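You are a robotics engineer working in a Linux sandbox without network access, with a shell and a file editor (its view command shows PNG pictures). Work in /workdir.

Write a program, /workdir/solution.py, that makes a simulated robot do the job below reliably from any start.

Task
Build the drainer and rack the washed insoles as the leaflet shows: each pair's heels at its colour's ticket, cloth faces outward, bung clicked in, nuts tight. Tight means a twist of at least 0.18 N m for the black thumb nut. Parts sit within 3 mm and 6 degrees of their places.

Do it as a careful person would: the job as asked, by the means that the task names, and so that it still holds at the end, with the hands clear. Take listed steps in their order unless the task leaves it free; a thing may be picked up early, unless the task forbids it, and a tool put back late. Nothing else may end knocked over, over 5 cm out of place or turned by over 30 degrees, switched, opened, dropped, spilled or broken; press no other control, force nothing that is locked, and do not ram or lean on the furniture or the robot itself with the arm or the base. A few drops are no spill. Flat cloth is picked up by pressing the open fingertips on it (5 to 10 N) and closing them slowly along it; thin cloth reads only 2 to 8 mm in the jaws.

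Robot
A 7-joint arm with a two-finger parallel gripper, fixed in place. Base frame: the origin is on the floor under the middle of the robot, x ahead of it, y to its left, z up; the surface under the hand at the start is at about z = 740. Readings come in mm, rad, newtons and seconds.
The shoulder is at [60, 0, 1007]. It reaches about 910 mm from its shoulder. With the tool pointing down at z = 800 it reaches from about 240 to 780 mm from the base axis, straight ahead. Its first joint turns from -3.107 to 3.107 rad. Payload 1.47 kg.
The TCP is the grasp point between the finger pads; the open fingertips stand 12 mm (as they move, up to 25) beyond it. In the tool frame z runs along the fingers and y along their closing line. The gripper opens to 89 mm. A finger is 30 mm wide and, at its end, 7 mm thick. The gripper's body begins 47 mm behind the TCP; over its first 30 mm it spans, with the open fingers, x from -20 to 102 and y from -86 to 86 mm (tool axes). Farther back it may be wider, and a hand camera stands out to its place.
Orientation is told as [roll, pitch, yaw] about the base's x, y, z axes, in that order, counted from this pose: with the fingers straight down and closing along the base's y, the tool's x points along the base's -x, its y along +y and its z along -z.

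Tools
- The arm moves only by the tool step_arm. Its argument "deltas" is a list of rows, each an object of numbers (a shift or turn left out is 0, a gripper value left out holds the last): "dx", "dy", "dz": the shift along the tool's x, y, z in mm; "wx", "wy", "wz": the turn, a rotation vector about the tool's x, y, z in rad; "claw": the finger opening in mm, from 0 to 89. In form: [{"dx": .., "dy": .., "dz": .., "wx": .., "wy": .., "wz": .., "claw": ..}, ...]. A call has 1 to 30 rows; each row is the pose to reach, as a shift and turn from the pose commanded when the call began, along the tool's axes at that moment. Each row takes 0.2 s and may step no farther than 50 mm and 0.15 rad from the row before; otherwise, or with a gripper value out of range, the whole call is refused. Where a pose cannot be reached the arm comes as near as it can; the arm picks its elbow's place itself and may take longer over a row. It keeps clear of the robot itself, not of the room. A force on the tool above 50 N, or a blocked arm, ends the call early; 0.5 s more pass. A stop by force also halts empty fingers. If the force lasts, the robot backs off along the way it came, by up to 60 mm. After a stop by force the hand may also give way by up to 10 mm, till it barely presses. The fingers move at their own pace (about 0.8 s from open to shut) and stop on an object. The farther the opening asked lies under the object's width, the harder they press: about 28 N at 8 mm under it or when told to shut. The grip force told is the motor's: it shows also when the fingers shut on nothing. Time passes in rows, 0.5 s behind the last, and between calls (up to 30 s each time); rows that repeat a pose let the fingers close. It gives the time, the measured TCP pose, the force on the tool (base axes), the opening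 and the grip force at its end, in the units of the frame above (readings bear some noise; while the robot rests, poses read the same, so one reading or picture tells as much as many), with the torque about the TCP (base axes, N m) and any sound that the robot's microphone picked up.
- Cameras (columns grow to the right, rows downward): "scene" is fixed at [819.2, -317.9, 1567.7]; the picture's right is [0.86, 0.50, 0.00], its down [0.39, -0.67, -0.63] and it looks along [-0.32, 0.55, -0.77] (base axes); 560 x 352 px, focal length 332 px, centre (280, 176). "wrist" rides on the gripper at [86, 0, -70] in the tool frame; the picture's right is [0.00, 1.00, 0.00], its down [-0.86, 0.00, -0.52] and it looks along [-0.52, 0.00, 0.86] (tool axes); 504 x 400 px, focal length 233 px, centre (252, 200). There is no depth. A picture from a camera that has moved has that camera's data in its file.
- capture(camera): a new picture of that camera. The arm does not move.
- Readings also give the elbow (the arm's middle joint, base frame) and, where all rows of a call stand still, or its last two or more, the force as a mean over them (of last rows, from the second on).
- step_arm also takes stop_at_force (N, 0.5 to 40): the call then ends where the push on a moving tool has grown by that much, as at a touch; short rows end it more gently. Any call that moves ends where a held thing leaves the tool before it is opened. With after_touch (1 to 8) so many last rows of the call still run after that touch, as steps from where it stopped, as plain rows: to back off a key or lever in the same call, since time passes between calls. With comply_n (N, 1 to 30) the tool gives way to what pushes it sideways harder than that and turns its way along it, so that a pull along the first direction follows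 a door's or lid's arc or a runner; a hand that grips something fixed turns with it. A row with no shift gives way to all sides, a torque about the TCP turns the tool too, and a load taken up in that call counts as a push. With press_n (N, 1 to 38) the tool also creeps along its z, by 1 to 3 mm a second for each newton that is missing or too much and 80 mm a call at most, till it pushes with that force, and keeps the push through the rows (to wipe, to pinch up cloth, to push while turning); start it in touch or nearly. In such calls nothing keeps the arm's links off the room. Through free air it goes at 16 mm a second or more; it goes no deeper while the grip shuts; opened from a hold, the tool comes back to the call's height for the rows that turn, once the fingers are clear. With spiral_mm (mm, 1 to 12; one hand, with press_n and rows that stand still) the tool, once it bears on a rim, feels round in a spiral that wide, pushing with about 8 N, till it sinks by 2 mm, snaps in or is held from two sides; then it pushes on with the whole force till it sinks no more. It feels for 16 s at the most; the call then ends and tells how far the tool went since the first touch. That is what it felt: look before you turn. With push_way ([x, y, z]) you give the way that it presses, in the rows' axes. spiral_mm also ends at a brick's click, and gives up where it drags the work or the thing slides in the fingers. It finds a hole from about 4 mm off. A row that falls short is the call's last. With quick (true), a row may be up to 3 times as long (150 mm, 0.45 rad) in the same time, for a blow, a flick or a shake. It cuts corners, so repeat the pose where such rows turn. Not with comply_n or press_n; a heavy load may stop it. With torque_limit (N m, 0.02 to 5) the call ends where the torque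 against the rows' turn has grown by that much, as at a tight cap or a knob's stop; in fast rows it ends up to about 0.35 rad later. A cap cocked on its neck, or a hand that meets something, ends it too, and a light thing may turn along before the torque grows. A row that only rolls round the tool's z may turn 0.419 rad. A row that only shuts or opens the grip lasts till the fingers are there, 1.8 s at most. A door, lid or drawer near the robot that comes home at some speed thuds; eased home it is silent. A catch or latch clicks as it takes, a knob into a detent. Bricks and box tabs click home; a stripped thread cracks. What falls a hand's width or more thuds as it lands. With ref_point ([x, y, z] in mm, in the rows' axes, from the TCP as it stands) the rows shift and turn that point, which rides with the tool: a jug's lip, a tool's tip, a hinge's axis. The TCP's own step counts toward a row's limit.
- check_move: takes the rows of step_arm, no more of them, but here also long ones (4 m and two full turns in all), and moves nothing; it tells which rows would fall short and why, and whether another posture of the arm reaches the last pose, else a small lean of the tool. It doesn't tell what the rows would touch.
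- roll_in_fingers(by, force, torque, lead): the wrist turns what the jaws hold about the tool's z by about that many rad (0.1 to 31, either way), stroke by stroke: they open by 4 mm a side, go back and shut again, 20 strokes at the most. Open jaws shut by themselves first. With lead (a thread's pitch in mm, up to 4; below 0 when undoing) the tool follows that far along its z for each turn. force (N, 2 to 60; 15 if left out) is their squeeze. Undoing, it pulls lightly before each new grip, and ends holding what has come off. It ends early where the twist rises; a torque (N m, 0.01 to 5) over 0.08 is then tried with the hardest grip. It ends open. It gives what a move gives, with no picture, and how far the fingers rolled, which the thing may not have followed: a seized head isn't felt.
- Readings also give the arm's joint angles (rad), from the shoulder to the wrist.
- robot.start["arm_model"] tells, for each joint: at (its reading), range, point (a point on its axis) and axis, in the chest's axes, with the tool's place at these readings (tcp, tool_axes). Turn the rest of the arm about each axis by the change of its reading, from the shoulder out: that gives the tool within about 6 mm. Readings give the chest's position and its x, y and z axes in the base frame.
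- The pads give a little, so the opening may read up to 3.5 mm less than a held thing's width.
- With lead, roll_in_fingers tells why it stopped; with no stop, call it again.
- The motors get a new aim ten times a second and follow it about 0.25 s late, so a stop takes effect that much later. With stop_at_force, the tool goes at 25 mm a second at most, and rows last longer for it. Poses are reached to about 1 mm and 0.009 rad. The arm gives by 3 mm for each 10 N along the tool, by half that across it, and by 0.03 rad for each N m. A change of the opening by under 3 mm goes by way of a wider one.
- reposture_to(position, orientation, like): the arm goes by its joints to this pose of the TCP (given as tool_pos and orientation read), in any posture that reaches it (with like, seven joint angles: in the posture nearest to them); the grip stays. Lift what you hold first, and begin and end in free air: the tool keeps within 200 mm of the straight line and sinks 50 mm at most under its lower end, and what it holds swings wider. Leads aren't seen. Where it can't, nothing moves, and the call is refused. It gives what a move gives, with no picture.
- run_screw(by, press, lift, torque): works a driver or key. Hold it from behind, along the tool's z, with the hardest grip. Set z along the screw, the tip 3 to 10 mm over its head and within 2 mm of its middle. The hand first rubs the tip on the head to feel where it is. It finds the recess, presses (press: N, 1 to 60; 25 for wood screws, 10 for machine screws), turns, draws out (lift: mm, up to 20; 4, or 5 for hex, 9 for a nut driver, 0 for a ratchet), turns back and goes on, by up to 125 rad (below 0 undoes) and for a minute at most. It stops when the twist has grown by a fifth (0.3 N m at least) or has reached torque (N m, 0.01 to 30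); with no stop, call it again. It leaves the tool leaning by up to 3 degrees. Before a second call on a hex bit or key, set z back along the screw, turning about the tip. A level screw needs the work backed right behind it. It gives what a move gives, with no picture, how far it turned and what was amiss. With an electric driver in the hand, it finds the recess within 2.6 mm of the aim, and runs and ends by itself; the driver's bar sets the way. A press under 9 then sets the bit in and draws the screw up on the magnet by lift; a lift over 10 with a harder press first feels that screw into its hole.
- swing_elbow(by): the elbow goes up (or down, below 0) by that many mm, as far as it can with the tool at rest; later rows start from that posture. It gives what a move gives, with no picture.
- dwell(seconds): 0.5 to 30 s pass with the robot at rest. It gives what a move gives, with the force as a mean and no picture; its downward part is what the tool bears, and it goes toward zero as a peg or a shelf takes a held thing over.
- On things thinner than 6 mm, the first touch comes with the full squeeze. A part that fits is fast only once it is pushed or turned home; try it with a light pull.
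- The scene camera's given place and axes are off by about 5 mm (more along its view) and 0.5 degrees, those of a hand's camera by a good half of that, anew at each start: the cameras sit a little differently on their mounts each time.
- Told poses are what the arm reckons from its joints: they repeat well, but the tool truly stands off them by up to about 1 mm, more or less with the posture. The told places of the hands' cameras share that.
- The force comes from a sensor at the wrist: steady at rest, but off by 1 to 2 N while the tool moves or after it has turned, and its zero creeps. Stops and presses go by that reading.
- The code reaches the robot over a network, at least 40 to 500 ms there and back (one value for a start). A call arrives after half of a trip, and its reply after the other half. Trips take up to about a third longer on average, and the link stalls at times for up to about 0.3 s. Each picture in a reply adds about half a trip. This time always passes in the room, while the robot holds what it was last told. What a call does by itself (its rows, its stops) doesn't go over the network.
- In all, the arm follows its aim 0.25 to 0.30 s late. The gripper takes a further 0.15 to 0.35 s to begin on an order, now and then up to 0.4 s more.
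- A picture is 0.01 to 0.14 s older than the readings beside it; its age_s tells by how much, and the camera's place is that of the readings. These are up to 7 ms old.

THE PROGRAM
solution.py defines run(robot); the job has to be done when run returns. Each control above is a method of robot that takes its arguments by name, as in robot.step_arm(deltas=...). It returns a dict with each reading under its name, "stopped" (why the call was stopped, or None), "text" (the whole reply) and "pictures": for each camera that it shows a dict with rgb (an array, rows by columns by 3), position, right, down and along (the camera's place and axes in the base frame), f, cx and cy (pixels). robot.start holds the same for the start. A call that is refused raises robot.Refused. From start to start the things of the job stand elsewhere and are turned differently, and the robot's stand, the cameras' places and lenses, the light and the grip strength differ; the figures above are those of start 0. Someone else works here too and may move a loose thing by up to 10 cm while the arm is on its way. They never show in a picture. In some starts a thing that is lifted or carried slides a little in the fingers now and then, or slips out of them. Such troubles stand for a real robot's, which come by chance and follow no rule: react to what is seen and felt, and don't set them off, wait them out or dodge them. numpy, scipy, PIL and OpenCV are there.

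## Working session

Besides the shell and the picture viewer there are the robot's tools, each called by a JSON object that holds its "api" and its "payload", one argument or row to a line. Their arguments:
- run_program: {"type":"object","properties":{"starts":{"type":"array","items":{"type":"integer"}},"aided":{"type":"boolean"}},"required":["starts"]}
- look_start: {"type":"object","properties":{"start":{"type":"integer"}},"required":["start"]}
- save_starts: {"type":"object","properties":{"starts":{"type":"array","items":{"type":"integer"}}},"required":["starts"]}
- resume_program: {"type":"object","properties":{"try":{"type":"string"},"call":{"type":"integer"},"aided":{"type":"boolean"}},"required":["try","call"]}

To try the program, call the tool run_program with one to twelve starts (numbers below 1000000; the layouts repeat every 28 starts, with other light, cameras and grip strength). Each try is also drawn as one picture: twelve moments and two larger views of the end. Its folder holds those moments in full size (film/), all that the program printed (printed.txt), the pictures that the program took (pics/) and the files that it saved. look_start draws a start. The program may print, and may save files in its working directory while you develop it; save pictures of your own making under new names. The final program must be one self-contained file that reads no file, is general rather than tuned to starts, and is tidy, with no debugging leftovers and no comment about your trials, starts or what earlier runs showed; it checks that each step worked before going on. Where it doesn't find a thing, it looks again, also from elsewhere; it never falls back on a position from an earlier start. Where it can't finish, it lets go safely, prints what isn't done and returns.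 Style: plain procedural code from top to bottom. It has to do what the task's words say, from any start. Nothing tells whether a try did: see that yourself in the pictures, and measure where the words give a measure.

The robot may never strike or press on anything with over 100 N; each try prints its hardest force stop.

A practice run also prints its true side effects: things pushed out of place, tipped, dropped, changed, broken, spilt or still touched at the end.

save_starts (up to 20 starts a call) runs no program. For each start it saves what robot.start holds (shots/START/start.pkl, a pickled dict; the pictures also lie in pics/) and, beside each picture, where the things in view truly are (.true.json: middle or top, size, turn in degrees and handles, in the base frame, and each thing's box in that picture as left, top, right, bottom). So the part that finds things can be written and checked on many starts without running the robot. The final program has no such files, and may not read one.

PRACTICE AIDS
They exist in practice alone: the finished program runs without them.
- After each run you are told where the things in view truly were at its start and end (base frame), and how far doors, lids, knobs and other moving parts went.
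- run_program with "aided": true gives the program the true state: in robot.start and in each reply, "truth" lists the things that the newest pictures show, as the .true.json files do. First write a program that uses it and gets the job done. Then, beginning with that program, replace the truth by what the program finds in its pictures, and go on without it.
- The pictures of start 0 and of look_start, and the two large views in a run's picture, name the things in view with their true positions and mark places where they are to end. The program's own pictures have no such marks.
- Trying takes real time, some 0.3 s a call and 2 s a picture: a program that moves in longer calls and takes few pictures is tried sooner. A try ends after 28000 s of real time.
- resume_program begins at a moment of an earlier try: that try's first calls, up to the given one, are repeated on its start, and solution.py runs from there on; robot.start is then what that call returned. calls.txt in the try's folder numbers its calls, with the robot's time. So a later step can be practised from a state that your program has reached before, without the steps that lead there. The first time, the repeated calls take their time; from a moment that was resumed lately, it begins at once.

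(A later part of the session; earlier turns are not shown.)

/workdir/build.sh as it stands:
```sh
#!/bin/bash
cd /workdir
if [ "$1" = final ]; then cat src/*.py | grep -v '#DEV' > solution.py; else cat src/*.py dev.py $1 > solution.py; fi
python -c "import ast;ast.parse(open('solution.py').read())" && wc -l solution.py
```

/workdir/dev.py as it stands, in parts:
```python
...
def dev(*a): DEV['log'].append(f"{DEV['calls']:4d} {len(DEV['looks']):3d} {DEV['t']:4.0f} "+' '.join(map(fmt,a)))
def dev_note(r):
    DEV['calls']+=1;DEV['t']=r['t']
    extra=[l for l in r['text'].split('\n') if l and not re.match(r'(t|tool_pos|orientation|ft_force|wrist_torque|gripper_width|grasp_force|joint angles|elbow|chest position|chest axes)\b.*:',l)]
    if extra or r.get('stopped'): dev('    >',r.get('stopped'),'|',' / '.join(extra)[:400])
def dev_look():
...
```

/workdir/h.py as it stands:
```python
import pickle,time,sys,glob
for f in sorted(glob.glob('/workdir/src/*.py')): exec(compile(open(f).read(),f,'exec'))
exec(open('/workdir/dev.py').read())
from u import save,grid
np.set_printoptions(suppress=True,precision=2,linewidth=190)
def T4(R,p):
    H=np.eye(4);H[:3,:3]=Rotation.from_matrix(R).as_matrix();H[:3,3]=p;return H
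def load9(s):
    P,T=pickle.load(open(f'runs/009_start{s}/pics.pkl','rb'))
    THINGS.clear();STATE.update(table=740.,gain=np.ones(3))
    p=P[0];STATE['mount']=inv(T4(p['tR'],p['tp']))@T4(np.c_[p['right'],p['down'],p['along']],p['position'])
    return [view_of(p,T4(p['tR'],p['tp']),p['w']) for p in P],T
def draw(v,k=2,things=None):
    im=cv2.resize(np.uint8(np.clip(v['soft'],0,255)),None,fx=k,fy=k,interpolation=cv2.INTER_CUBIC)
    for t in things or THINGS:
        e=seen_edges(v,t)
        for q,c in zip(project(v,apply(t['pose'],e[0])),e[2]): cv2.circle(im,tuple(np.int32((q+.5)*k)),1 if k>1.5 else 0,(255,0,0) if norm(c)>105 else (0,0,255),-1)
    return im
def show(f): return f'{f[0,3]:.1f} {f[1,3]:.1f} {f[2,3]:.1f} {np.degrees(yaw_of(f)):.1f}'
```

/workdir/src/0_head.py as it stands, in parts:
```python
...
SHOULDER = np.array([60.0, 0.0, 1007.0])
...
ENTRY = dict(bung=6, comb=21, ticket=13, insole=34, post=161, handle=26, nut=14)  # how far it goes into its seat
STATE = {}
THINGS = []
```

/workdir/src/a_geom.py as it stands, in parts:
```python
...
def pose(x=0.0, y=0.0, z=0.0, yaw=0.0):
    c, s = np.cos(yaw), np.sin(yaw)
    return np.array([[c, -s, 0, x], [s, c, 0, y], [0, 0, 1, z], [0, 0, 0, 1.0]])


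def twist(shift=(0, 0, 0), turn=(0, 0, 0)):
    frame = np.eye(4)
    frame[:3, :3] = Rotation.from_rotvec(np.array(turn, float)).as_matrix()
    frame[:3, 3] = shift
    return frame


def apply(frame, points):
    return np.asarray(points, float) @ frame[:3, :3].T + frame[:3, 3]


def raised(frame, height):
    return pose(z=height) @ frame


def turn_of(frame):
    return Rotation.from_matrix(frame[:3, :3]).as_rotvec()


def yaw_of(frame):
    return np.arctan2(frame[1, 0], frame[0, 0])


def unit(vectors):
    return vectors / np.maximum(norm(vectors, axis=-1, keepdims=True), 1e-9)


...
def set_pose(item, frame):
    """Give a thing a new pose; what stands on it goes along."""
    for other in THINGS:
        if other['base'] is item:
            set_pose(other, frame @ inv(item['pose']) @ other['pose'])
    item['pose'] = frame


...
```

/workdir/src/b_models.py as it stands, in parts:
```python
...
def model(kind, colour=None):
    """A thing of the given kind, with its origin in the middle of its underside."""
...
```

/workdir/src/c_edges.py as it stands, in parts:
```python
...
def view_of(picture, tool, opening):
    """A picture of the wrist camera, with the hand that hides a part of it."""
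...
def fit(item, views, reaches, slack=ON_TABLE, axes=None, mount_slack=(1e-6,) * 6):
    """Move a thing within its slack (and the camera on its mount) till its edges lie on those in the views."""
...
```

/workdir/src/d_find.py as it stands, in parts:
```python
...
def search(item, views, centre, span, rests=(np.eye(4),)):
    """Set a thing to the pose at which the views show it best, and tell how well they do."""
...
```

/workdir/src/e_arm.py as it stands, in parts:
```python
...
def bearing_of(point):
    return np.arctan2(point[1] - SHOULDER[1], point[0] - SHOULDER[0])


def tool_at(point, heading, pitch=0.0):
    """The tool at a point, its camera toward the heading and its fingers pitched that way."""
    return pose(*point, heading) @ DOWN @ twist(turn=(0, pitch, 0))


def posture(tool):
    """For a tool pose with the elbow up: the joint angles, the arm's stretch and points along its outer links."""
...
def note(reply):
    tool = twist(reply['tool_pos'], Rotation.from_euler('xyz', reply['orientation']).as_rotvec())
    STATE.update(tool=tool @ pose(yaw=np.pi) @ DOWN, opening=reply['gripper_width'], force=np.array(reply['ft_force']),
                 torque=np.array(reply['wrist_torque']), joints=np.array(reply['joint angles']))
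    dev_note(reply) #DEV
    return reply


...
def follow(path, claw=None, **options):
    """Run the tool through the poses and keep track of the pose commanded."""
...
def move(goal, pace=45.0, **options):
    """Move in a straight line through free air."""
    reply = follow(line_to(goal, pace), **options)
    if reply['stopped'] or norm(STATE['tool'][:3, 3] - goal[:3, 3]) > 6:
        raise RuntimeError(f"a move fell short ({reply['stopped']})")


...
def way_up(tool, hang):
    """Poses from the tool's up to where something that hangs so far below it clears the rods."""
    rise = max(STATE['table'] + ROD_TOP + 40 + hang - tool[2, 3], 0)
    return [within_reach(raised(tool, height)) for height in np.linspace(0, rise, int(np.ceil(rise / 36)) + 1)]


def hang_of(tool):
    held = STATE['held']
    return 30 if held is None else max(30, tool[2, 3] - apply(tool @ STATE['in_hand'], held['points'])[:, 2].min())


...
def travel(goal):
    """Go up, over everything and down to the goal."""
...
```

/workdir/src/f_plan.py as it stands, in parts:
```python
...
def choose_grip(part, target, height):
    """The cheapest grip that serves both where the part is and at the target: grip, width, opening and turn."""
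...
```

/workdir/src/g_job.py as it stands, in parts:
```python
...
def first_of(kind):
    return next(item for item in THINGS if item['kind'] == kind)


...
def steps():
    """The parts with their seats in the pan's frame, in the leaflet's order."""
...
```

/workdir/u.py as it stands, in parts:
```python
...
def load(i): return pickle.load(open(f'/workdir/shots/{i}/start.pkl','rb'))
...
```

```bash
cd /workdir; grep -v settle runs/010_start2/log.txt | cut -c1-230 | sed -n '1,90p'; grep -A3 settle runs/010_start2/log.txt | grep settle | head -24; grep -v settle runs/010_start2/log.txt | cut -c1-200 | tail -42
```

```text
  11   5   14 found pan 0.65 263.2 412.4 740.0 -45.10
  27  12   40     > None | joints allow a turn about the tool's z of: [0.698, -5.411]
  29  13   42     > None | joints allow a turn about the tool's z of: [0.698, -5.411]
  31  13   46     > None | joints allow a turn about the tool's z of: [2.269, -3.84]
  33  14   48     > None | joints allow a turn about the tool's z of: [2.269, -3.84]
  35  14   52     > None | joints allow a turn about the tool's z of: [3.84, -2.269]
  37  15   54     > None | joints allow a turn about the tool's z of: [3.84, -2.269]
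  39  15   59     > None | joints allow a turn about the tool's z of: [5.411, -0.698]
  40  16   59 calibrated 0.74 263.4 412.8 739.9 -45.28 [ 87.34 -1.13 -72.55]
  40  16   59 found leaflet 0.29 499.6 622.4 739.9 42.92
  40  16   59 found tub 0.42 38.1 682.5 739.9 60.79
  40  16   59 found stand 0.49 664.0 225.7 739.9 41.12
  40  16   59 found strip 0.42 394.9 107.7 739.9 133.17
  40  16   59 found handle 0.49 609.0 436.1 739.9 138.72
  40  16   59 found bung 0.51 557.5 218.2 739.9 172.40
  40  16   59 found block 0.40 536.6 105.3 739.9 44.30
  40  16   59 found comb 0.71 433.8 303.1 739.9 51.27
  40  16   59 found comb 0.67 496.4 242.7 739.9 58.08
  40  16   59 found nut 0.54 565.6 152.5 739.9 133.07
  40  16   59 found nut 0.48 719.3 180.7 739.9 133.07
  41  16   73     > None | joints allow a turn about the tool's z of: [5.411, -0.698]
  47  19   83 insole blue 0.73 1.29 125.0 633.6 747.9 60.67
  47  19   83 insole orange 0.81 -0.61 100.7 647.5 747.9 60.70
  47  19   83 insole grey 0.80 0.52 76.5 661.0 747.9 60.66
  47  19   83 insole purple 0.76 -0.99 52.0 675.0 747.9 60.71
  47  19   83 insole orange 0.80 0.86 26.8 689.3 747.9 60.73
  47  19   83 insole grey 0.76 -0.90 2.7 702.5 747.9 60.67
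  47  19   83 insole purple 0.80 0.67 -21.3 716.2 747.9 60.64
  47  19   83 insole blue 0.71 -1.84 -45.8 729.6 747.9 60.68
  50  20   88 tickets ((orange 439.2 59.5 743.9 133.00) (grey 409.2 91.7 743.9 133.00) (purple 379.2 123.9 743.9 133.00) (blue 349.2 156.1 743.9 133.00)) [ 0.3 13.82 0.29 5.1 0.59 4.25 0.83 4.02]
  50  20   88 STEP red bung 557.5 218.2 739.9 172.40
  50  20   88  plan 0.01 ([ 0. 0. 36.] 0.00 35)
  51  20   91     > None | mean force: [0.89, -0.52, -0.48] / joints allow a turn about the tool's z of: [3.665, -4.189]
  53  20   97     > None | joints allow a turn about the tool's z of: [6.283, -0.524]
  54  21   97  seen 0.61 [ 0.4 -0.18 -0. ] [-0. 0. -0.]
  55  21   99     > None | joints allow a turn about the tool's z of: [6.283, -1.047]
  56  21  101     > None | joints allow a turn about the tool's z of: [6.283, -1.047]
  57  21  102     > None | mean force: [0.17, 0.01, 0.01] / joints allow a turn about the tool's z of: [6.283, -1.047]
  57  21  102  gripped 15.60 [0.5 0.1 0.2] [ 0. -0. -0.1]
  58  21  104     > None | joints allow a turn about the tool's z of: [6.283, -1.047]
  58  21  104  lifted 15.60 [ 0.1 0.2 -0.2]
  59  21  106     > None | joints allow a turn about the tool's z of: [5.76, -0.524]
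  61  21  112     > None | joints allow a turn about the tool's z of: [2.967, -3.84]
  62  22  112  in hand 0.42 [-1.88 0.03 2.71] [-0. 0.15 -0. ] origin [-0.88 -1.59 -2.71]
  62  22  112  pan 0.59 262.8 412.9 739.9 -45.23
  63  22  114     > None | joints allow a turn about the tool's z of: [3.142, -3.84]
  64  22  115     > None | joints allow a turn about the tool's z of: [3.142, -3.84]
  65  22  116     > None | joints allow a turn about the tool's z of: [3.142, -3.84]
  66  22  117     > stopped in row 3: the force on the tool changed by as much as was asked; the commanded pose now lies on the row's line, as far along as the tool got | joints allow a turn about the tool's z of: [3.142, -3.84] /
  66  22  117  felt [ 0.01 -0.74 4.8 ] [ 0.9 0.8 -3.3] [-0.01 -0.01 0. ]
  67  22  122     > stopped in row 5: it sank and bears again, or is held from two sides; the commanded pose is now the measured one | mean force: [-1.09, -2.63, 9.74] / joints allow a turn about the tool's z of: [3.665, -3.84] / 
  67  22  122  spiral [-0.08 -0.54 -0.4 ] [ 0.5 0.6 -2. ] [-0.03 0.02 0.02]
  68  22  123     > None | mean force: [0.11, 0.0, -0.05] / joints allow a turn about the tool's z of: [3.665, -3.84]
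  69  22  125     > None | joints allow a turn about the tool's z of: [2.967, -3.84]
  70  22  126     > None | joints allow a turn about the tool's z of: [2.967, -3.142]
  71  23  126  pan after 0.71 262.7 411.9 739.9 -45.22
  71  23  126  placed 0.72 [-0.36 -0.02 -0.81] [-0.17 1.29 0. ]
  71  23  126 STEP white comb 433.8 303.1 739.9 51.27
  71  23  126  plan 0.40 ([ 0. 0. 47.5] 0.00 34)
  72  23  128     > None | mean force: [0.12, 0.04, -0.22] / joints allow a turn about the tool's z of: [2.967, -3.142]
  73  23  130     > None | joints allow a turn about the tool's z of: [2.967, -2.967]
  75  23  133     > None | joints allow a turn about the tool's z of: [3.316, -2.793]
  76  24  133  seen 0.81 [-0.17 -0.34 -0. ] [-0. -0. -0.07]
  77  24  135     > None | joints allow a turn about the tool's z of: [4.014, -2.967]
  78  24  138     > None | joints allow a turn about the tool's z of: [4.014, -3.491]
  79  24  139     > None | mean force: [-0.03, -0.06, 0.01] / joints allow a turn about the tool's z of: [4.014, -3.491]
  79  24  139  gripped 14.00 [-0.2 -0.2 0. ] [-0.2 -0.09 0.1 ]
  80  24  140     > None | joints allow a turn about the tool's z of: [4.014, -3.491]
  80  24  140  lifted 14.00 [ 0.2 0. -0.3]
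  81  24  143     > None | joints allow a turn about the tool's z of: [3.142, -2.793]
  83  24  147     > None | joints allow a turn about the tool's z of: [5.061, -1.92]
  84  25  147  in hand 0.65 [-0.25 0.01 0.35] [-0.02 -0.06 0.01] origin [ 0.21 -0.19 -0.36]
  84  25  147  pan 0.71 264.2 413.4 739.9 -45.27
  85  25  149     > None | joints allow a turn about the tool's z of: [5.061, -1.92]
  86  25  150     > None | joints allow a turn about the tool's z of: [5.061, -1.92]
  87  25  151     > None | joints allow a turn about the tool's z of: [5.061, -1.92]
  88  25  152     > None | joints allow a turn about the tool's z of: [5.061, -1.92]
  89  25  153     > None | joints allow a turn about the tool's z of: [5.061, -1.92]
  90  25  156     > stopped in row 8: the force on the tool changed by as much as was asked; the commanded pose now lies on the row's line, as far along as the tool got | joints allow a turn about the tool's z of: [5.061, -2.443] 
  90  25  156  felt [-0.47 0.72 -0.3 ] [ 0.1 -0.2 0.4] [ 0.01 0.04 -0.02]
  91  25  158     > None | mean force: [0.07, 0.02, 0.0] / joints allow a turn about the tool's z of: [5.061, -2.443]
  92  25  159     > None | joints allow a turn about the tool's z of: [5.061, -1.92]
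  93  25  160     > None | joints allow a turn about the tool's z of: [4.887, -1.92]
  94  26  160  pan after 0.75 263.6 412.6 739.9 -45.22
  94  26  160  placed 0.76 [-0.5 -0.22 -0.67] [-0.12 -0.09 0. ]
  94  26  160 STEP white comb 496.4 242.7 739.9 58.08
  94  26  160  plan -0.03 ([ 0. 0. 47.5] 0.00 34)
  95  26  162     > None | mean force: [0.09, 0.14, 0.03] / joints allow a turn about the tool's z of: [4.887, -1.92]
  96  26  164     > None | joints allow a turn about the tool's z of: [4.363, -1.745]
  98  26  168     > None | joints allow a turn about the tool's z of: [3.665, -2.618]
  56  21  101   settle [0.24 0.02 0.01]
  63  22  114   settle [-0.23 0.24 -0.3 ]
  64  22  115   settle [ 0.13 -0.43 0. ]
  65  22  116   settle [0.09 0.15 0.1 ]
  78  24  138   settle [ 0.12 -0.01 0.01]
  85  25  149   settle [-0.43 0.19 -0.2 -0.28 0.34 -0.2 ]
  86  25  150   settle [ 0.07 -0.71 0. 0.22 -0.56 0. ]
  87  25  151   settle [-0.13 0.39 0.4 0.02 0.54 0.4 ]
  88  25  152   settle [ 0.17 -0.71 -0.4 0.32 -0.56 -0.4 ]
 101  27  172   settle [ 0.34 -0.16 0.31]
 108  28  184   settle [-0.64 -0.11 0.12 0.05 0.58 -0.11]
 109  28  185   settle [ 0.16 -0.14 0.13 -0.62 -0.92 -0.33]
 110  28  186   settle [ 0.29 -0.24 -0.79 0.98 0.44 0.59]
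 111  28  188   settle [-0.19 0.04 0.32 -0.8 -0.57 0.09]
 124  30  208   settle [ 0.16 -0.24 0.41]
 132  31  222   settle [-0.95 -0.05 -0.4 ]
 133  31  223   settle [0.01 0.19 0.1 ]
 145  33  242   settle [0.06 0.19 0.31]
 152  34  253   settle [ 0.37 -0.18 -0.1 ]
 153  34  254   settle [0.27 0.02 0.2 ]
 167  36  279   settle [-0.61 0.14 -0.89]
 168  36  280   settle [-0.11 0.13 0.71]
 176  37  293   settle [-0.18 0.46 0.2 ]
 177  37  294   settle [-0.05 -0.47 -0. ]
 360  65  606     > None | mean force: [0.24, 0.24, -0.16] / joints allow a turn about the tool's z of: [3.491, -4.014]
 361  65  608     > None | joints allow a turn about the tool's z of: [3.316, -4.014]
 363  65  612     > None | joints allow a turn about the tool's z of: [2.094, -4.712]
 364  66  612  seen 0.72 [ 0.25 -2.09 -0. ] [ 0. 0. -0.]
 365  66  614     > None | joints allow a turn about the tool's z of: [2.094, -4.712]
 366  66  617     > None | joints allow a turn about the tool's z of: [2.094, -4.712]
 367  66  619     > None | mean force: [0.05, 0.07, -0.04] / joints allow a turn about the tool's z of: [2.094, -4.712]
 367  66  619  gripped 17.20 [0. 0.1 0.1] [-0.06 -0.04 -0.23]
 368  66  621     > None | joints allow a turn about the tool's z of: [2.094, -4.363]
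 368  66  621  lifted 17.20 [ 0.2 0.2 -0.5]
 369  66  623     > None | joints allow a turn about the tool's z of: [1.745, -4.538]
 369  66  623 CRASH Traceback (most recent call last):
  File "solution.py", line 1012, in run
    try: _run(robot)
         ~~~~^^^^^^^
  File "solution.py", line 984, in run
    put(part, seat @ turn)
    ~~~^^^^^^^^^^^^^^^^^^^
  File "solution.py", line 913, in put
    view = look_from(raised(pan['pose'] @ seat @ inv(STATE['in_hand']), entry + 30))
  File "solution.py", line 702, in look_from
    travel(within_reach(tool))
    ~~~~~~^^^^^^^^^^^^^^^^^^^^
  File "solution.py", line 688, in travel
    swing_to(path[0])
    ~~~~~~~~^^^^^^^^^
  File "solution.py", line 658, in swing_to
    swing_to(pose(*SHOULDER, -turn / 2) @ pose(*-SHOULDER) @ goal)
    ~~~~~~~~^^^^^^^^^^^^^^^^^^^^^^^^^^^^^^^^^^^^^^^^^^^^^^^^^^^^^^
  File "solution.py", line 660, in swing_to
    reply = note(STATE['robot'].reposture_to(position=goal[:3, 3].tolist(), orientation=angles.tolist(),
                 ~~~~~~~~~~~~~~~~~~~~~~~~~~~^^^^^^^^^^^^^^^^^^^^^^^^^^^^^^^^^^^^^^^^^^^^^^^^^^^^^^^^^^^^
                                             like=posture(goal)[0].tolist()))
                                             ^^^^^^^^^^^^^^^^^^^^^^^^^^^^^^^
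           ~~~~~~~~~~~~^^
Refused: it found no way there; nothing moved

 369  66  623 END cpu 32.58
```

```bash
cd /workdir && python - <<'EOF'
s=open('dev.py').read()
s=s.replace("chest position|chest axes)","chest position|chest axes|mean force|joints allow)").replace("dev('    >',r.get('stopped'),'|',' / '.join(extra)[:400])","dev('    >',(str(r.get('stopped'))+' | '+' / '.join(l for l in extra if not r.get('stopped') or r['stopped'] not in l)).replace('the force on the tool changed by as much as was asked; the commanded pose now lies on the row\\'s line, as far along as the tool got','TOUCH')[:400])")
open('dev.py','w').write(s)
EOF
cat > L <<'EOF'
#!/usr/bin/env python
import sys,re
t=open(f'/workdir/runs/{sys.argv[1]}/log.txt').read()
o=''
for l in t.split('\n'):
    b=l[14:].strip()
    if 'settle' in l or 'None | joints' in l or 'None | mean' in l or 'as much as was asked' in l or re.search(r'TOUCH \| *$',l) or b.startswith(('lifted','plan')): continue
    b=re.sub(r'\[ ','[',b).replace(' ]',']').replace('-0. ','0 ')
    o+=('\n'+l[:14] if b.startswith(('STEP','CRASH','END')) else '; ')+b
for l in o.split('\n'):
    if len(sys.argv)<3 or re.search(sys.argv[2],l[:60]): print(l[:int(sys.argv[3]) if len(sys.argv)>3 else 1500])
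EOF
chmod +x L; ./L 010_start2 'STEP' | sed 's/origin \[[^]]*\]//; s/| mean force.*-3.84\] \///' | cut -c15-700; ./L 010_start7 STEP| sed 's/origin \[[^]]*\]//' | cut -c15-900; tail -n 3 runs/010_start7/calls.txt runs/010_start2/calls.txt | cut -c1-300
```

```text
STEP red bung 557.5 218.2 739.9 172.40; seen 0.61 [0.4 -0.18 -0.] [0 0. -0.]; gripped 15.60 [0.5 0.1 0.2] [0. 0 -0.1]; in hand 0.42 [-1.88 0.03 2.71] [0 0.15 -0.] ; pan 0.59 262.8 412.9 739.9 -45.23; felt [0.01 -0.74 4.8] [0.9 0.8 -3.3] [-0.01 -0.01 0.]; > stopped in row 5: it sank and bears again, or is held from two sides; the commanded pose is now the measured one  the tool went since the first touch: [0.1, -0.2, -5.0] / heard: snap / stopped in row 5: it sank and bears again, or is held from two sides; the commanded pose is now the measured one; spiral [-0.08 -0.54 -0.4] [0.5 0.6 -2.] [-0.03 0.02 0.02]; pan after 0.71 262.7 411.9 739.9 -45.22; placed 0.72 [-0.36 -0.02 -0.81
STEP white comb 433.8 303.1 739.9 51.27; seen 0.81 [-0.17 -0.34 -0.] [0 0 -0.07]; gripped 14.00 [-0.2 -0.2 0.] [-0.2 -0.09 0.1]; in hand 0.65 [-0.25 0.01 0.35] [-0.02 -0.06 0.01] ; pan 0.71 264.2 413.4 739.9 -45.27; felt [-0.47 0.72 -0.3] [0.1 -0.2 0.4] [0.01 0.04 -0.02]; pan after 0.75 263.6 412.6 739.9 -45.22; placed 0.76 [-0.5 -0.22 -0.67] [-0.12 -0.09 0.]
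STEP white comb 496.4 242.7 739.9 58.08; seen 0.77 [0.06 0.03 -0.] [0 0 -0.22]; gripped 14.00 [-0.1 -0.1 -0.2] [0 0. -0.4]; in hand 0.63 [-0.47 -0.03 0.56] [-0.03 -0.05 0.05] ; pan 0.72 264.0 413.0 739.9 -45.14; felt [0.12 0.45 -0.] [-0.3 -0.6 0.3] [0.04 0.01 -0.06]; pan after 0.68 263.4 413.0 739.9 -45.19; placed 0.72 [-0.64 -0.28 -0.59] [-0.14 -0.06 0.08]
STEP grey ticket 409.2 91.7 743.9 133.00; seen 0.56 [0.77 -0.21 0.] [0 0 0.53]; gripped 6.00 [0. 0. 0.2] [0.06 -0.21 0.]; in hand 0.50 [-0.49 -0.01 1.] [0. -0.07 -0.] ; pan 0.66 263.4 411.9 739.9 -45.14; felt [0.73 -0.28 2.] [0.2 0.1 0.] [-0.01 0.02 0.]; pan after 0.71 263.5 412.5 739.9 -45.24; placed 0.72 [-0.19 -0.16 0.88] [-0.5 -0.36 -0.27]
STEP blue ticket 349.2 156.1 743.9 133.00; seen 0.63 [0.96 0.28 -0.] [0 0 0.92]; gripped 6.00 [0.1 -0.3 -0.2] [0 0. 0.]; in hand 0.60 [-0.85 0.02 0.88] [0 -0.29 0.] ; pan 0.71 263.3 412.9 739.9 -45.16; felt [-0.03 -0.9 12.9] [-0.4 0.2 0.2] [-0.01 0. 0.]; > stopped in row 5: it sank and bears again, or is held from two sides; the commanded pose is now the measured one | mean force: [-0.77, -0.02, 3.04] / joints allow a turn about the tool's z of: [4.014, -1.92] / the tool went since the first touch: [-0.9, -0.5, -11.1] / stopped in row 5: it sank and bears again, or is held from two sides; the commanded pose is now the measured one; spiral [0.25 0.73 1.9] [-0.2 0.6 0.1] [-0.03 -
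STEP orange ticket 439.2 59.5 743.9 133.00; seen 0.51 [0.22 0.29 -0.] [0. 0 -1.15]; gripped 6.00 [0.2 0.1 0.1] [0.13 -0.15 -0.]; in hand 0.52 [-0.69 -0.02 1.23] [0. 0.28 -0.] ; pan 0.73 263.0 412.9 739.9 -45.20; felt [-0.19 -0.57 1.8] [0. -0.1 0.3] [0.04 0.01 0.]; pan after 0.74 263.3 412.8 739.9 -45.21; placed 0.66 [-0.06 -0.19 1.14] [-0.13 -0.22 -0.17]
STEP purple ticket 379.2 123.9 743.9 133.00; seen 0.64 [-0.23 -0.05 -0.] [0. 0. -0.54]; gripped 6.00 [0.1 -0.1 -0.1] [-0.01 -0.14 -0.1]; in hand 0.56 [-0.6 0.02 1.54] [0 0.24 0.] ; pan 0.65 262.7 412.5 739.9 -45.16; felt [0.03 -0.31 2.] [-0.5 -0.2 0.6] [0.02 -0.03 0.]; pan after 0.70 263.7 412.9 739.9 -45.20; placed 0.75 [0.27 0.19 0.66] [0.06 -0.11 -0.01]
STEP grey insole 76.5 661.0 747.9 60.66; seen 0.81 [-0.16 -0.07 -0.] [0.08 0. -0.06]; gripped 5.60 [-0.3 -0.1 0.3] [0.01 0.17 -0.61]; in hand 0.78 [-0.15 -0.05 2.76] [0. -2.13 -0.08] ; pan 0.63 263.5 413.3 739.9 -45.27; felt [0.08 -0.36 -0.1] [-0.1 0.1 0.5] [0.02 -0.03 0.]; pan after 0.59 263.2 412.7 739.9 -45.18; placed 0.75 [3.4 0.17 -3.26] [0.22 0.33 0.21]
STEP grey insole 2.7 702.5 747.9 60.67; seen 0.74 [0.65 -0.65 0.] [-0.49 0. -0.06]; gripped 5.60 [-0.2 -0.1 0.1] [0.24 0.3 0.17]; in hand 0.71 [0.68 0.06 2.68] [0. -1.41 0.] ; pan 0.78 263.9 413.6 739.9 -45.21; felt [0.49 -0.48 -0.2] [-0.1 -0.1 0.5] [0.04 -0.01 0.]; pan after 0.78 263.7 413.2 739.9 -45.25; placed 0.55 [0.81 0.24 -3.6] [0.7 0.92 0.02]
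STEP blue insole 125.0 633.6 747.9 60.67; seen 0.83 [0.5 -0.44 0.] [-0.41 0. -0.11]; gripped 5.60 [0. -0.1 0.3] [-0.01 -0.08 -0.3]; in hand 0.68 [1.31 0.08 3.29] [0 -1.99 0.04] ; pan 0.80 263.6 413.2 739.9 -45.23; felt [0.57 0. -0.1] [0. 0.3 0.2] [-0.02 0. 0.]; pan after 0.76 263.4 412.8 739.9 -45.21; placed 0.65 [0.46 0.29 -5.01] [0.24 0.68 0.2]
STEP blue insole -45.8 729.6 747.9 60.68; seen 0.81 [0.88 -0.3 -0.] [0.13 0 0.05]; gripped 5.60 [0.4 -0.1 -0.3] [-0.08 0. 0.18]; in hand 0.72 [0.37 0.03 2.71] [0.03 -1.27 -0.07] ; pan 0.69 263.5 413.3 739.9 -45.22; felt [0.1 0.49 0.46] [0. -0.1 0.7] [0. -0.03 -0.01]; pan after 0.71 263.4 412.7 739.9 -45.21; placed 0.60 [0.22 0.01 -3.31] [-0.16 0.94 0.55]
STEP orange insole 26.8 689.3 747.9 60.73; seen 0.84 [-0.54 -0.77 0.] [-0.52 0. -0.03]; gripped 5.60 [-0.1 0.1 0.] [-0.15 -0.04 0.08]; in hand 0.61 [0.87 0.03 2.65] [-0.01 -0.54 0.01] ; pan 0.71 263.7 413.6 739.9 -45.25; felt [0.46 -0.1 -0.08] [0.1 0.4 0.5] [-0.02 -0.01 0.]; pan after 0.74 262.9 412.3 739.9 -45.21; placed 0.53 [-0.97 0.44 -5.02] [0.22 0.37 0.17]
STEP orange insole 100.7 647.5 747.9 60.70; seen 0.84 [-0.75 -0.29 0.] [-0.18 0 0.04]; gripped 5.60 [0. 0. -0.2] [-0.05 -0.09 -0.3]; in hand 0.60 [0.07 -0.04 2.64] [0 -1.83 -0.03] ; pan 0.71 263.9 413.2 739.9 -45.20; felt [-0.05 -0.13 -0.1] [0.3 0.2 0.7] [-0.04 0.04 0.01]; pan after 0.75 263.0 412.4 739.9 -45.11; placed 0.48 [0.35 -0.55 -3.7] [0.09 0.45 -0.06]
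STEP purple insole -21.3 716.2 747.9 60.64; seen 0.65 [-0.81 -0.72 0.] [-0.32 0. 0.01]; gripped 5.60 [0.1 0.2 0.3] [0.23 -0.18 -0.35]; in hand 0.66 [1.32 0.05 3.35] [0. -1.46 0.01] ; pan 0.81 263.9 413.1 739.9 -45.21; felt [0.73 0.56 0.] [-0.2 0.2 0.7] [-0.02 -0.01 0.]; pan after 0.76 263.7 412.9 739.9 -45.18; placed 0.54 [0.12 0.48 -3.32] [0.18 -0.19 0.06]
STEP purple insole 52.0 675.0 747.9 60.71; seen 0.50 [-0.71 -0.41 0.] [-0.05 0 0.03]; gripped 5.60 [0.3 0.1 0.1] [0.29 -0.22 -1.06]; in hand 0.68 [0.16 0.03 2.6] [0. -1.94 0.05] ; pan 0.57 263.5 412.5 739.9 -45.20; felt [0.79 -0.26 -0.05] [0.2 0.3 0.5] [-0.04 0.02 0.01]; pan after 0.67 263.4 412.7 739.9 -45.18; placed 0.52 [-1.12 -0.35 -2.71] [0.05 -0.13 -0.08]
STEP black post 641.4 206.0 749.9 41.12; seen 0.72 [0.25 -2.09 -0.] [0. 0. -0.]; gripped 17.20 [0. 0.1 0.1] [-0.06 -0.04 -0.23]
STEP red bung 364.4 -418.1 740.1 172.40; seen 0.57 [-0.47 -0.09 -0.] [0 0. -0.]; gripped 15.50 [-0.2 0.1 0.8] [0. 0. -0.4]; in hand 0.43 [-0.8 0. 1.43] [0 0.5 -0.] ; pan 0.61 405.3 39.6 740.1 -88.73; felt [-0.58 -0.18 4.4] [0.8 0. -3.] [0. -0.05 0.01]; > stopped in row 5: it sank and bears again, or is held from two sides; the commanded pose is now the measured one | mean force: [-4.05, -0.47, 9.81] / joints allow a turn about the tool's z of: [2.967, -3.142] / the tool went since the first touch: [-0.3, 0.1, -3.4] / heard: snap / stopped in row 5: it sank and bears again, or is held from two sides; the commanded pose is now the measured one; spiral [-0.82 -0.02 0.2] [-1.2 -0.3 1.2] [0.02 0. 0.01]; pan after 0.68 405.5 39.2 740.1 -88.69; placed 0.74 [-1.47 -0.07 -2.97] [0. 1.05 -0.]
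STEP white comb 438.9 -197.6 740.1 176.84; seen 0.74 [0.16 -0.02 -0.] [0. 0. -0.15]; gripped 13.90 [0.1 0. 0.1] [0.11 0.09 -0.1]; in hand 0.59 [0.28 0.06 0.29] [-0.01 0.09 0.06] ; pan 0.55 405.4 39.2 740.1 -88.85; felt [-0.22 0.25 -0.1] [-0.4 0.1 0.6] [-0.03 0.03 0.01]; pan after 0.67 405.3 39.5 740.1 -88.75; placed 0.69 [0.07 0.35 -0.09] [0.28 0.06 -0.01]
STEP white comb 495.9 -150.4 740.1 179.71; seen 0.72 [0.22 -0.1 -0.] [0. 0. -0.09]; gripped 13.90 [0.2 0.1 0.2] [0 0 -0.1]; in hand 0.58 [0.48 0.03 0.2] [0 0.11 0.04] ; pan 0.61 405.0 39.9 740.1 -88.67; felt [0.77 0.29 -0.2] [-0.1 0. 0.9] [-0.03 0. 0.04]; pan after 0.57 405.6 39.4 740.1 -88.76; placed 0.63 [-0.21 0.47 -0.2] [0.47 -0.01 -0.12]
STEP grey ticket 276.5 -292.7 744.1 88.85; seen 0.56 [-1.24 0.84 -0.] [0. 0. 1.86]; gripped 5.90 [-0.2 0.1 0.1] [0 0.1 0.]; in hand 0.59 [-0.33 0.06 0.74] [-0.01 0.87 0.01] ; pan 0.54 405.4 40.1 740.1 -88.61; felt [-0.57 0.51 13.] [-0.3 -0.1 0.3] [0.02 0.06 -0.01]; > stopped in row 5: it sank and bears again, or is held from two sides; the commanded pose is now the measured one | mean force: [-0.57, -0.45, 2.6] / joints allow a turn about the tool's z of: [4.538, -2.793] / the tool went since the first touch: [-0.6, -0.1, -11.0] / stopped in row 5: it sank and bears again, or is held from two sides; the commanded pose is now the measured one; spiral [-0.63 -0.14 1.6] [0.3 0.1 0.9] [0.01 0.01 -0.01]; pan after 0.58 405.0 39.1 740.1 -88.70; placed 0.59 [-0.77 0.03 1.42] [-0.17 0.04 0.62]
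STEP blue ticket 278.3 -204.7 744.1 88.85; seen 0.66 [-1.94 1.01 -0.] [0. 0. 0.44]; gripped 5.90 [-0.1 0.2 0.2] [0.03 0. 0.1]; in hand 0.62 [-1.12 0.05 0.49] [-0.01 -0.55 0.01] ; pan 0.57 404.7 39.7 740.1 -88.60; felt [-0.85 -0.25 1.99] [-0.5 0. 0.8] [0.02 -0.05 0.01]; pan after 0.64 405.0 39.7 740.1 -88.59; placed 0.76 [0.4 0.01 0.38] [0.59 0.38 -0.6]
STEP orange ticket 275.7 -336.7 744.1 88.85; seen 0.55 [-1.63 0.3 -0.] [0 0. 0.29]; gripped 5.90 [0.1 -0.1 -0.2] [0 -0.1 0.]
==> runs/010_start7/calls.txt <==
179 269.7 s step_arm
180 270.9 s step_arm
181 272.9 s step_arm

==> runs/010_start2/calls.txt <==
366 618.7 s step_arm
367 621.0 s step_arm
368 622.8 s step_arm
```

```bash
cd /workdir && cat >> h.py <<'EOF'
import json,os
def replay(run,n):
    """state and view at look n (1-based)"""
    L=pickle.load(open(f'runs/{run}/looks.pkl','rb'));l=L[n-1]
    F=sorted(glob.glob(f'runs/{run}/pics/*wrist.png'));f=F[n-1+len(F)-len(L)];p=json.load(open(f.replace('.png','.json')));p['rgb']=cv2.imread(f)[:,:,::-1]
    THINGS[:]=[dict(model(t['kind'],t['colour']),**t) for t in l['things']]
    for t in THINGS: t['base']=None if t['base'] is None else THINGS[t['base']]
    STATE.update({k:l[k] for k in('tool','opening','mount','table','gain','in_hand','ahead','width')},held=THINGS[l['held'].index(True)] if any(l['held']) else None,aim=l['tool'])
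    v=view_of(p,l['tool'],l['opening']);v['p']=p;return v
AM=pickle.load(open('shots/0/start.pkl','rb'))['arm_model']
def fk(q):
    T=np.eye(4)
    for a,b,p,x in zip(q,AM['at'],AM['point'],AM['axis']): T=T@pose(*p)@twist(turn=unit(np.array(x))*(a-b))@pose(*-np.array(p))
    return pose(z=1007)@T@T4(np.array(AM['tool_axes']).T,AM['tcp'])
EOF
cat > t6.py <<'EOF'
exec(open('h.py').read())
for n in list(range(9,17))+list(range(41,53)):
    v=replay('010_start2',n);p=v['p'];C=T4(np.c_[p['right'],p['down'],p['along']],p['position']);H=STATE['tool']
    from base import CAMR
    print(n,C[:3,3]-apply(H,[86,0,-70]),turn_of(C@inv(H@T4(CAMR,[0,0,0])))*1000,end=' | ')
print()
for run,kind,idx in(('010_start7','ticket',5),('010_start2','post',15)):
    v=replay(run,len(pickle.load(open(f'runs/{run}/looks.pkl','rb'))));part,seat=steps()[idx];t=first_of('pan')['pose']@seat
    g,w,o,turn=choose_grip(part,t,ENTRY[kind]+10);STATE.update(held=part,in_hand=inv(g))
    a=part['pose']@g;a=way_up(a,hang_of(a))[-1];b=raised(t@turn@g,ENTRY[kind]+30);b=way_up(b,hang_of(b))[-1]
    tn=bearing_of(b[:3,3])-bearing_of(a[:3,3]);m=pose(*SHOULDER,-tn/2)@pose(*-SHOULDER)@b
    for x in(a,m,b): q=posture(x)[0];print(show(x),q,posture(x)[1],norm(fk(q)[:3,3]-x[:3,3]))
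    qa,qb=posture(a)[0],posture(m if abs(tn)>1 else b)[0];print([fk(qa+(qb-qa)*s)[:3,3].round() for s in(.25,.5,.75)])
EOF
python t6.py
```

```text
9 [-0.81 -0.44  0.1 ] [ 2.43  0.19 -0.43] | 10 [-1.11 -0.05  0.57] [ 2.51 -1.26  1.69] | 11 [-0.5   0.01  0.47] [ 0.78 -0.55  2.11] | 12 [-0.29 -0.35  0.44] [-0.13  0.95  0.62] | 13 [-0.64 -0.79  0.66] [ 2.63 -1.16 -0.29] | 14 [-0.79 -0.78  0.3 ] [ 1.8  -0.62 -0.52] | 15 [-0.77 -0.64  0.4 ] [ 2.61 -1.28  0.18] | 16 [-1.35 -1.1  -0.4 ] [ 2.93 -0.94  0.1 ] | 41 [-0.97  0.31 -0.1 ] [-0.13  0.69 -1.42] | 42 [-0.89 -0.26 -0.02] [2.73 0.27 0.68] | 43 [-1.21 -0.67  0.18] [ 0.26 -0.27  0.04] | 44 [-0.88 -0.07  0.59] [ 1.44 -1.29 -1.94] | 45 [-0.91  0.19 -0.13] [ 0.07 -0.08  0.4 ] | 46 [-0.35 -0.39  0.27] [ 0.27  1.26 -1.22] | 47 [-0.67 -0.03  0.5 ] [ 0.65  0.06 -0.51] | 48 [-0.55  0.1  -0.12] [0.05 0.53 0.47] | 49 [-0.53 -0.54  0.36] [ 1.8  -0.42 -0.15] | 50 [-0.13  0.06  0.26] [ 1.15  0.5  -0.6 ] | 51 [-0.76 -0.14  0.27] [1.57 1.12 0.41] | 52 [-0.32 -0.51  0.17] [ 0.9   1.14 -0.24] | 
275.5 -344.3 997.7 -91.2 [-1.16  0.19  0.    1.73  0.23  1.74  0.42] 512.4420011377792 0.11056590603713314
248.2 -103.7 997.7 -117.7 [-1.05 -0.78  0.    2.64  0.46  1.61  0.94] 288.076934522459 0.11747199057757211
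274.9 0.9 997.7 -88.6 [-0.54 -0.78  0.    2.64  0.46  1.61  0.94] 288.076934522459 0.11747199057752883
[array([ 273., -282., 1021.]), array([ 267., -219., 1029.]), array([ 258., -158., 1021.])]
640.1 190.6 1075.1 -63.9 [0.01 0.81 0.   0.74 0.79 1.91 1.28] 639.713257545419 0.13584775283051506
405.5 397.0 1075.1 119.0 [ 1.17  0.55  0.    1.13 -0.69  1.96 -1.01] 606.0298495232784 0.030967089386002924
153.8 517.8 1075.1 149.8 [ 1.71  0.55  0.    1.13 -0.69  1.96 -1.01] 606.0298495232784 0.030967089386054223
[array([ 567.,  268., 1026.]), array([ 502.,  313., 1009.]), array([ 453.,  349., 1026.])]
```

```bash
cd /workdir && cat > t7.py <<'EOF'
exec(open('h.py').read())
from base import CAMR
NOM=T4(CAMR,[86,0,-70])
run=sys.argv[1];N=len(pickle.load(open(f'runs/{run}/looks.pkl','rb')))
for mode in('tool','cam'):
    def get(n):
        v=replay(run,n);p=v['p']
        if mode=='cam':v['hand']['pose']=T4(np.c_[p['right'],p['down'],p['along']],p['position'])@inv(NOM)
        return v
    V=[get(n) for n in range(6,18)];pan=first_of('pan')
    sc=fit(pan,V[:-1],(4,2,1.5),(30,30,.1,1e-4,1e-4,.3),None,(3,3,3,.006,.006,.006));m=STATE['mount'];p0=pan['pose'];E=[]
    for n in range(22,N):
        if n%3==0: continue
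        v=get(n);STATE['mount']=m;pan=first_of('pan');set_pose(pan,p0);fit(pan,[v],(4,2,1.5));d=inv(p0)@pan['pose'];E.append([d[0,3],d[1,3],yaw_of(d)*1000])
    E=np.array(E);print(mode,round(sc,3),show(p0),m[:3,3],'hover',E[::2].mean(0),E[::2].std(0),'after',E[1::2].mean(0),E[1::2].std(0))
EOF
python t7.py 010_start2 & python t7.py 010_start7; wait; cat runs/010_start2/pics/*050*wrist.json | head -30; ls runs/010_start2/pics | head -4
```

```text
tool 0.656 404.9 39.5 740.1 -88.7 [ 87.32  -1.   -63.84] hover [-0.38  0.24  1.23] [0.42 0.31 1.68] after [-0.02  0.36  1.  ] [0.25 0.25 1.12]
cam 0.661 404.6 40.0 740.2 -88.6 [ 86.91  -0.71 -63.52] hover [-0.09 -0.18  0.02] [0.09 0.21 0.71] after [-0.02 -0.17  0.03] [0.22 0.07 0.93]
tool 0.741 263.4 412.9 740.0 -45.3 [ 87.35  -1.53 -72.57] hover [-0.05  0.18  1.3 ] [0.29 0.55 0.78] after [ 0.06 -0.14  1.34] [0.18 0.4  0.66]
cam 0.752 262.7 412.8 740.1 -45.2 [ 87.4   -1.07 -72.28] hover [-0.08 -0.07  1.07] [0.18 0.28 0.71] after [-0.09  0.03  0.9 ] [0.22 0.26 0.87]
000_scene.json
000_scene.png
000_wrist.json
000_wrist.pngcat: 'runs/010_start2/pics/*050*wrist.json': No such file or directory
```

```bash
cd /workdir && cat > x1.py <<'EOF'
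def survey():
    NOM=np.eye(4);NOM[:3,:3]=Rotation.from_matrix(np.array([[0,1,0],[-.856,0,-.517],[-.517,0,.856]]).T).as_matrix();NOM[:3,3]=[86,0,-70]
    r=STATE['robot']
    err=lambda g:np.round(np.r_[STATE['tool'][:3,3]-g[:3,3],turn_of(STATE['tool']@inv(g))*1000],1)
    for p,h in(((263,413,960),0),((263,413,960),2),((500,200,950),-1),((200,300,960),1),((0,600,960),1.5),((400,0,950),-1)):
        g=tool_at(p,h);travel(raised(g,30));move(g);o=[err(g)]
        for d in(.5,1.5): note(r.dwell(seconds=d));o.append(err(g))
        c=r.capture(camera='wrist')['pictures']['wrist'];C=np.eye(4);C[:3]=np.c_[c['right'],c['down'],c['along'],c['position']];D=STATE['tool']@NOM
        dev(o,'cam',C[:3,3]-D[:3,3],np.round(turn_of(C@inv(D))*1000,1))
    g=tool_at((263,413,960),0);travel(g)
    for ax in range(2):
      o=[]
      for d in(.2,.4,.6,.8,1,1.2,1.4,1.6,1.4,1.2,1,.8,.6,.4,.2,0):
        follow([pose(*(np.eye(3)[ax]*d))@g]*2);o.append(err(g)[:2])
      dev(np.array(o).T)
    raise RuntimeError
EOF
./build.sh x1.py
```

```text
1031 solution.py
```

{"api": "run_program", "payload": {
  "starts": [2],
  "aided": true
}}

```text
start 2: the program ran to its end; ended at 110 s after 72 calls; force stops 0; side effects: none; picture: runs/011_start2/film.png
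truly, at the start (base frame, mm): drainer pan middle [264.0, 413.0, 824.0], turned -45.0 degrees; slotted comb middle [434.0, 303.0, 764.0], turned 51.0 degrees; slotted comb middle [496.0, 242.0, 764.0], turned 58.0 degrees; washed grey insole middle [76.0, 661.0, 792.0], turned -29.0 degrees; washed grey insole middle [3.0, 702.0, 792.0], turned -29.0 degrees; grey ticket middle [409.0, 92.0, 764.0], turned -47.0 degrees; washed blue insole middle [125.0, 633.0, 791.0], turned -29.0 degrees; washed blue insole middle [-46.0, 729.0, 791.0], turned -29.0 degrees; blue ticket middle [349.0, 156.0, 764.0], turned -47.0 degrees; washed orange insole middle [27.0, 688.0, 789.0], turned -29.0 degrees; washed orange insole middle [101.0, 647.0, 789.0], turned -29.0 degrees; orange ticket middle [439.0, 60.0, 764.0], turned -47.0 degrees; washed purple insole middle [-21.0, 715.0, 788.0], turned -29.0 degrees; washed purple insole middle [52.0, 674.0, 788.0], turned -29.0 degrees; purple ticket middle [379.0, 124.0, 764.0], turned -47.0 degrees; carrying handle middle [609.0, 436.0, 746.0], turned -41.0 degrees
truly, at the end (base frame, mm): drainer pan middle [264.0, 413.0, 824.0], turned -45.0 degrees; slotted comb middle [434.0, 303.0, 764.0], turned 51.0 degrees; slotted comb middle [496.0, 242.0, 764.0], turned 58.0 degrees; washed grey insole middle [76.0, 661.0, 792.0], turned -29.0 degrees; washed grey insole middle [3.0, 702.0, 792.0], turned -29.0 degrees; grey ticket middle [409.0, 92.0, 764.0], turned -47.0 degrees; washed blue insole middle [125.0, 633.0, 791.0], turned -29.0 degrees; washed blue insole middle [-46.0, 729.0, 791.0], turned -29.0 degrees; blue ticket middle [349.0, 156.0, 764.0], turned -47.0 degrees; washed orange insole middle [27.0, 688.0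, 789.0], turned -29.0 degrees; washed orange insole middle [101.0, 647.0, 789.0], turned -29.0 degrees; orange ticket middle [439.0, 60.0, 764.0], turned -47.0 degrees; washed purple insole middle [-21.0, 715.0, 788.0], turned -29.0 degrees; washed purple insole middle [52.0, 674.0, 788.0], turned -29.0 degrees; purple ticket middle [379.0, 124.0, 764.0], turned -47.0 degrees; carrying handle middle [609.0, 436.0, 746.0], turned -41.0 degrees
CRASH RuntimeError()
```

```bash
cd /workdir && head -8 runs/011_start2/log.txt
```

```text
   5   0   10 ([-0.5 0.2 0.2 0. 0. -0.4] [-0.5 0.2 0. -0. -2. -0.4] [-0.5 0.2 0. -0. -2. -0.4]) cam [-0.26 0.03 0.13] [1.9 0.7 0.4]
  10   0   20 ([-0.4 0. -0.5 1.8 0.8 -3.4] [-0.4 0. -0.2 2.6 -1. -3.4] [-0.4 0. -0.2 2.6 -1. -3.4]) cam [-0.71 0.06 0.53] [ 1.6 -0.4 -0.9]
  15   0   29 ([ 0.8 -0.5 0.5 0. 0. -1.6] [ 0.3 -0.4 0.3 0. 0. -1.6] [ 0.3 -0.4 0.2 0. 0. -1.6]) cam [-0.65 -0.56 0.4 ] [ 1.6 -1.1 -0.1]
  20   0   38 ([-0.1 -0.4 -0.3 -1.7 1.1 1.6] [-0.3 -0.4 0. 0. 0. 1.6] [-0.3 -0.4 -0.1 0. 0. 1.6]) cam [-0.25 -0.24 0.5 ] [ 1.8 -0.1 0.8]
  25   0   47 ([-0.4 -0.1 1.1 -2. 0.1 -0.4] [-0.3 -0.1 0.4 -2. 0.1 -0.4] [-0.3 -0.1 0.3 -2. 0.1 -0.4]) cam [-0.73 -0.12 0.07] [ 1.2 0. -1.4]
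  31   0   59 ([-0.2 0.6 0.4 1.1 1.9 -1.6] [-0.4 0.7 0.4 1.7 1.1 -1.6] [-0.4 0.7 0.4 1.7 1.1 -1.6]) cam [-0.83 -0.44 0.17] [ 0.8 -0.3 0.2]
  51   0   89 [[0.6 0.6 0.6 0.6 1.6 1.5 1.5 1.5 1.5 1.5 1.5 1.5 0.4 0.6 0.5 0.5] [0.1 0.1 0.1 0.1 0.2 0.2 0.3 0.2 0.3 0.2 0.2 0.2 0. 0. 0. 0. ]]
  67   0  109 [[ 0.5 0.6 0.4 0.5 0.5 0.5 0.5 0.1 0.1 0.2 0.4 0.3 0.4 0.3 0.4 0.6] [-0.1 -0.1 1.3 1.2 1.2 1.2 1.2 2. 1.9 1. 0.9 0.9 0.9 0.9 0.9 -0.1]]
```

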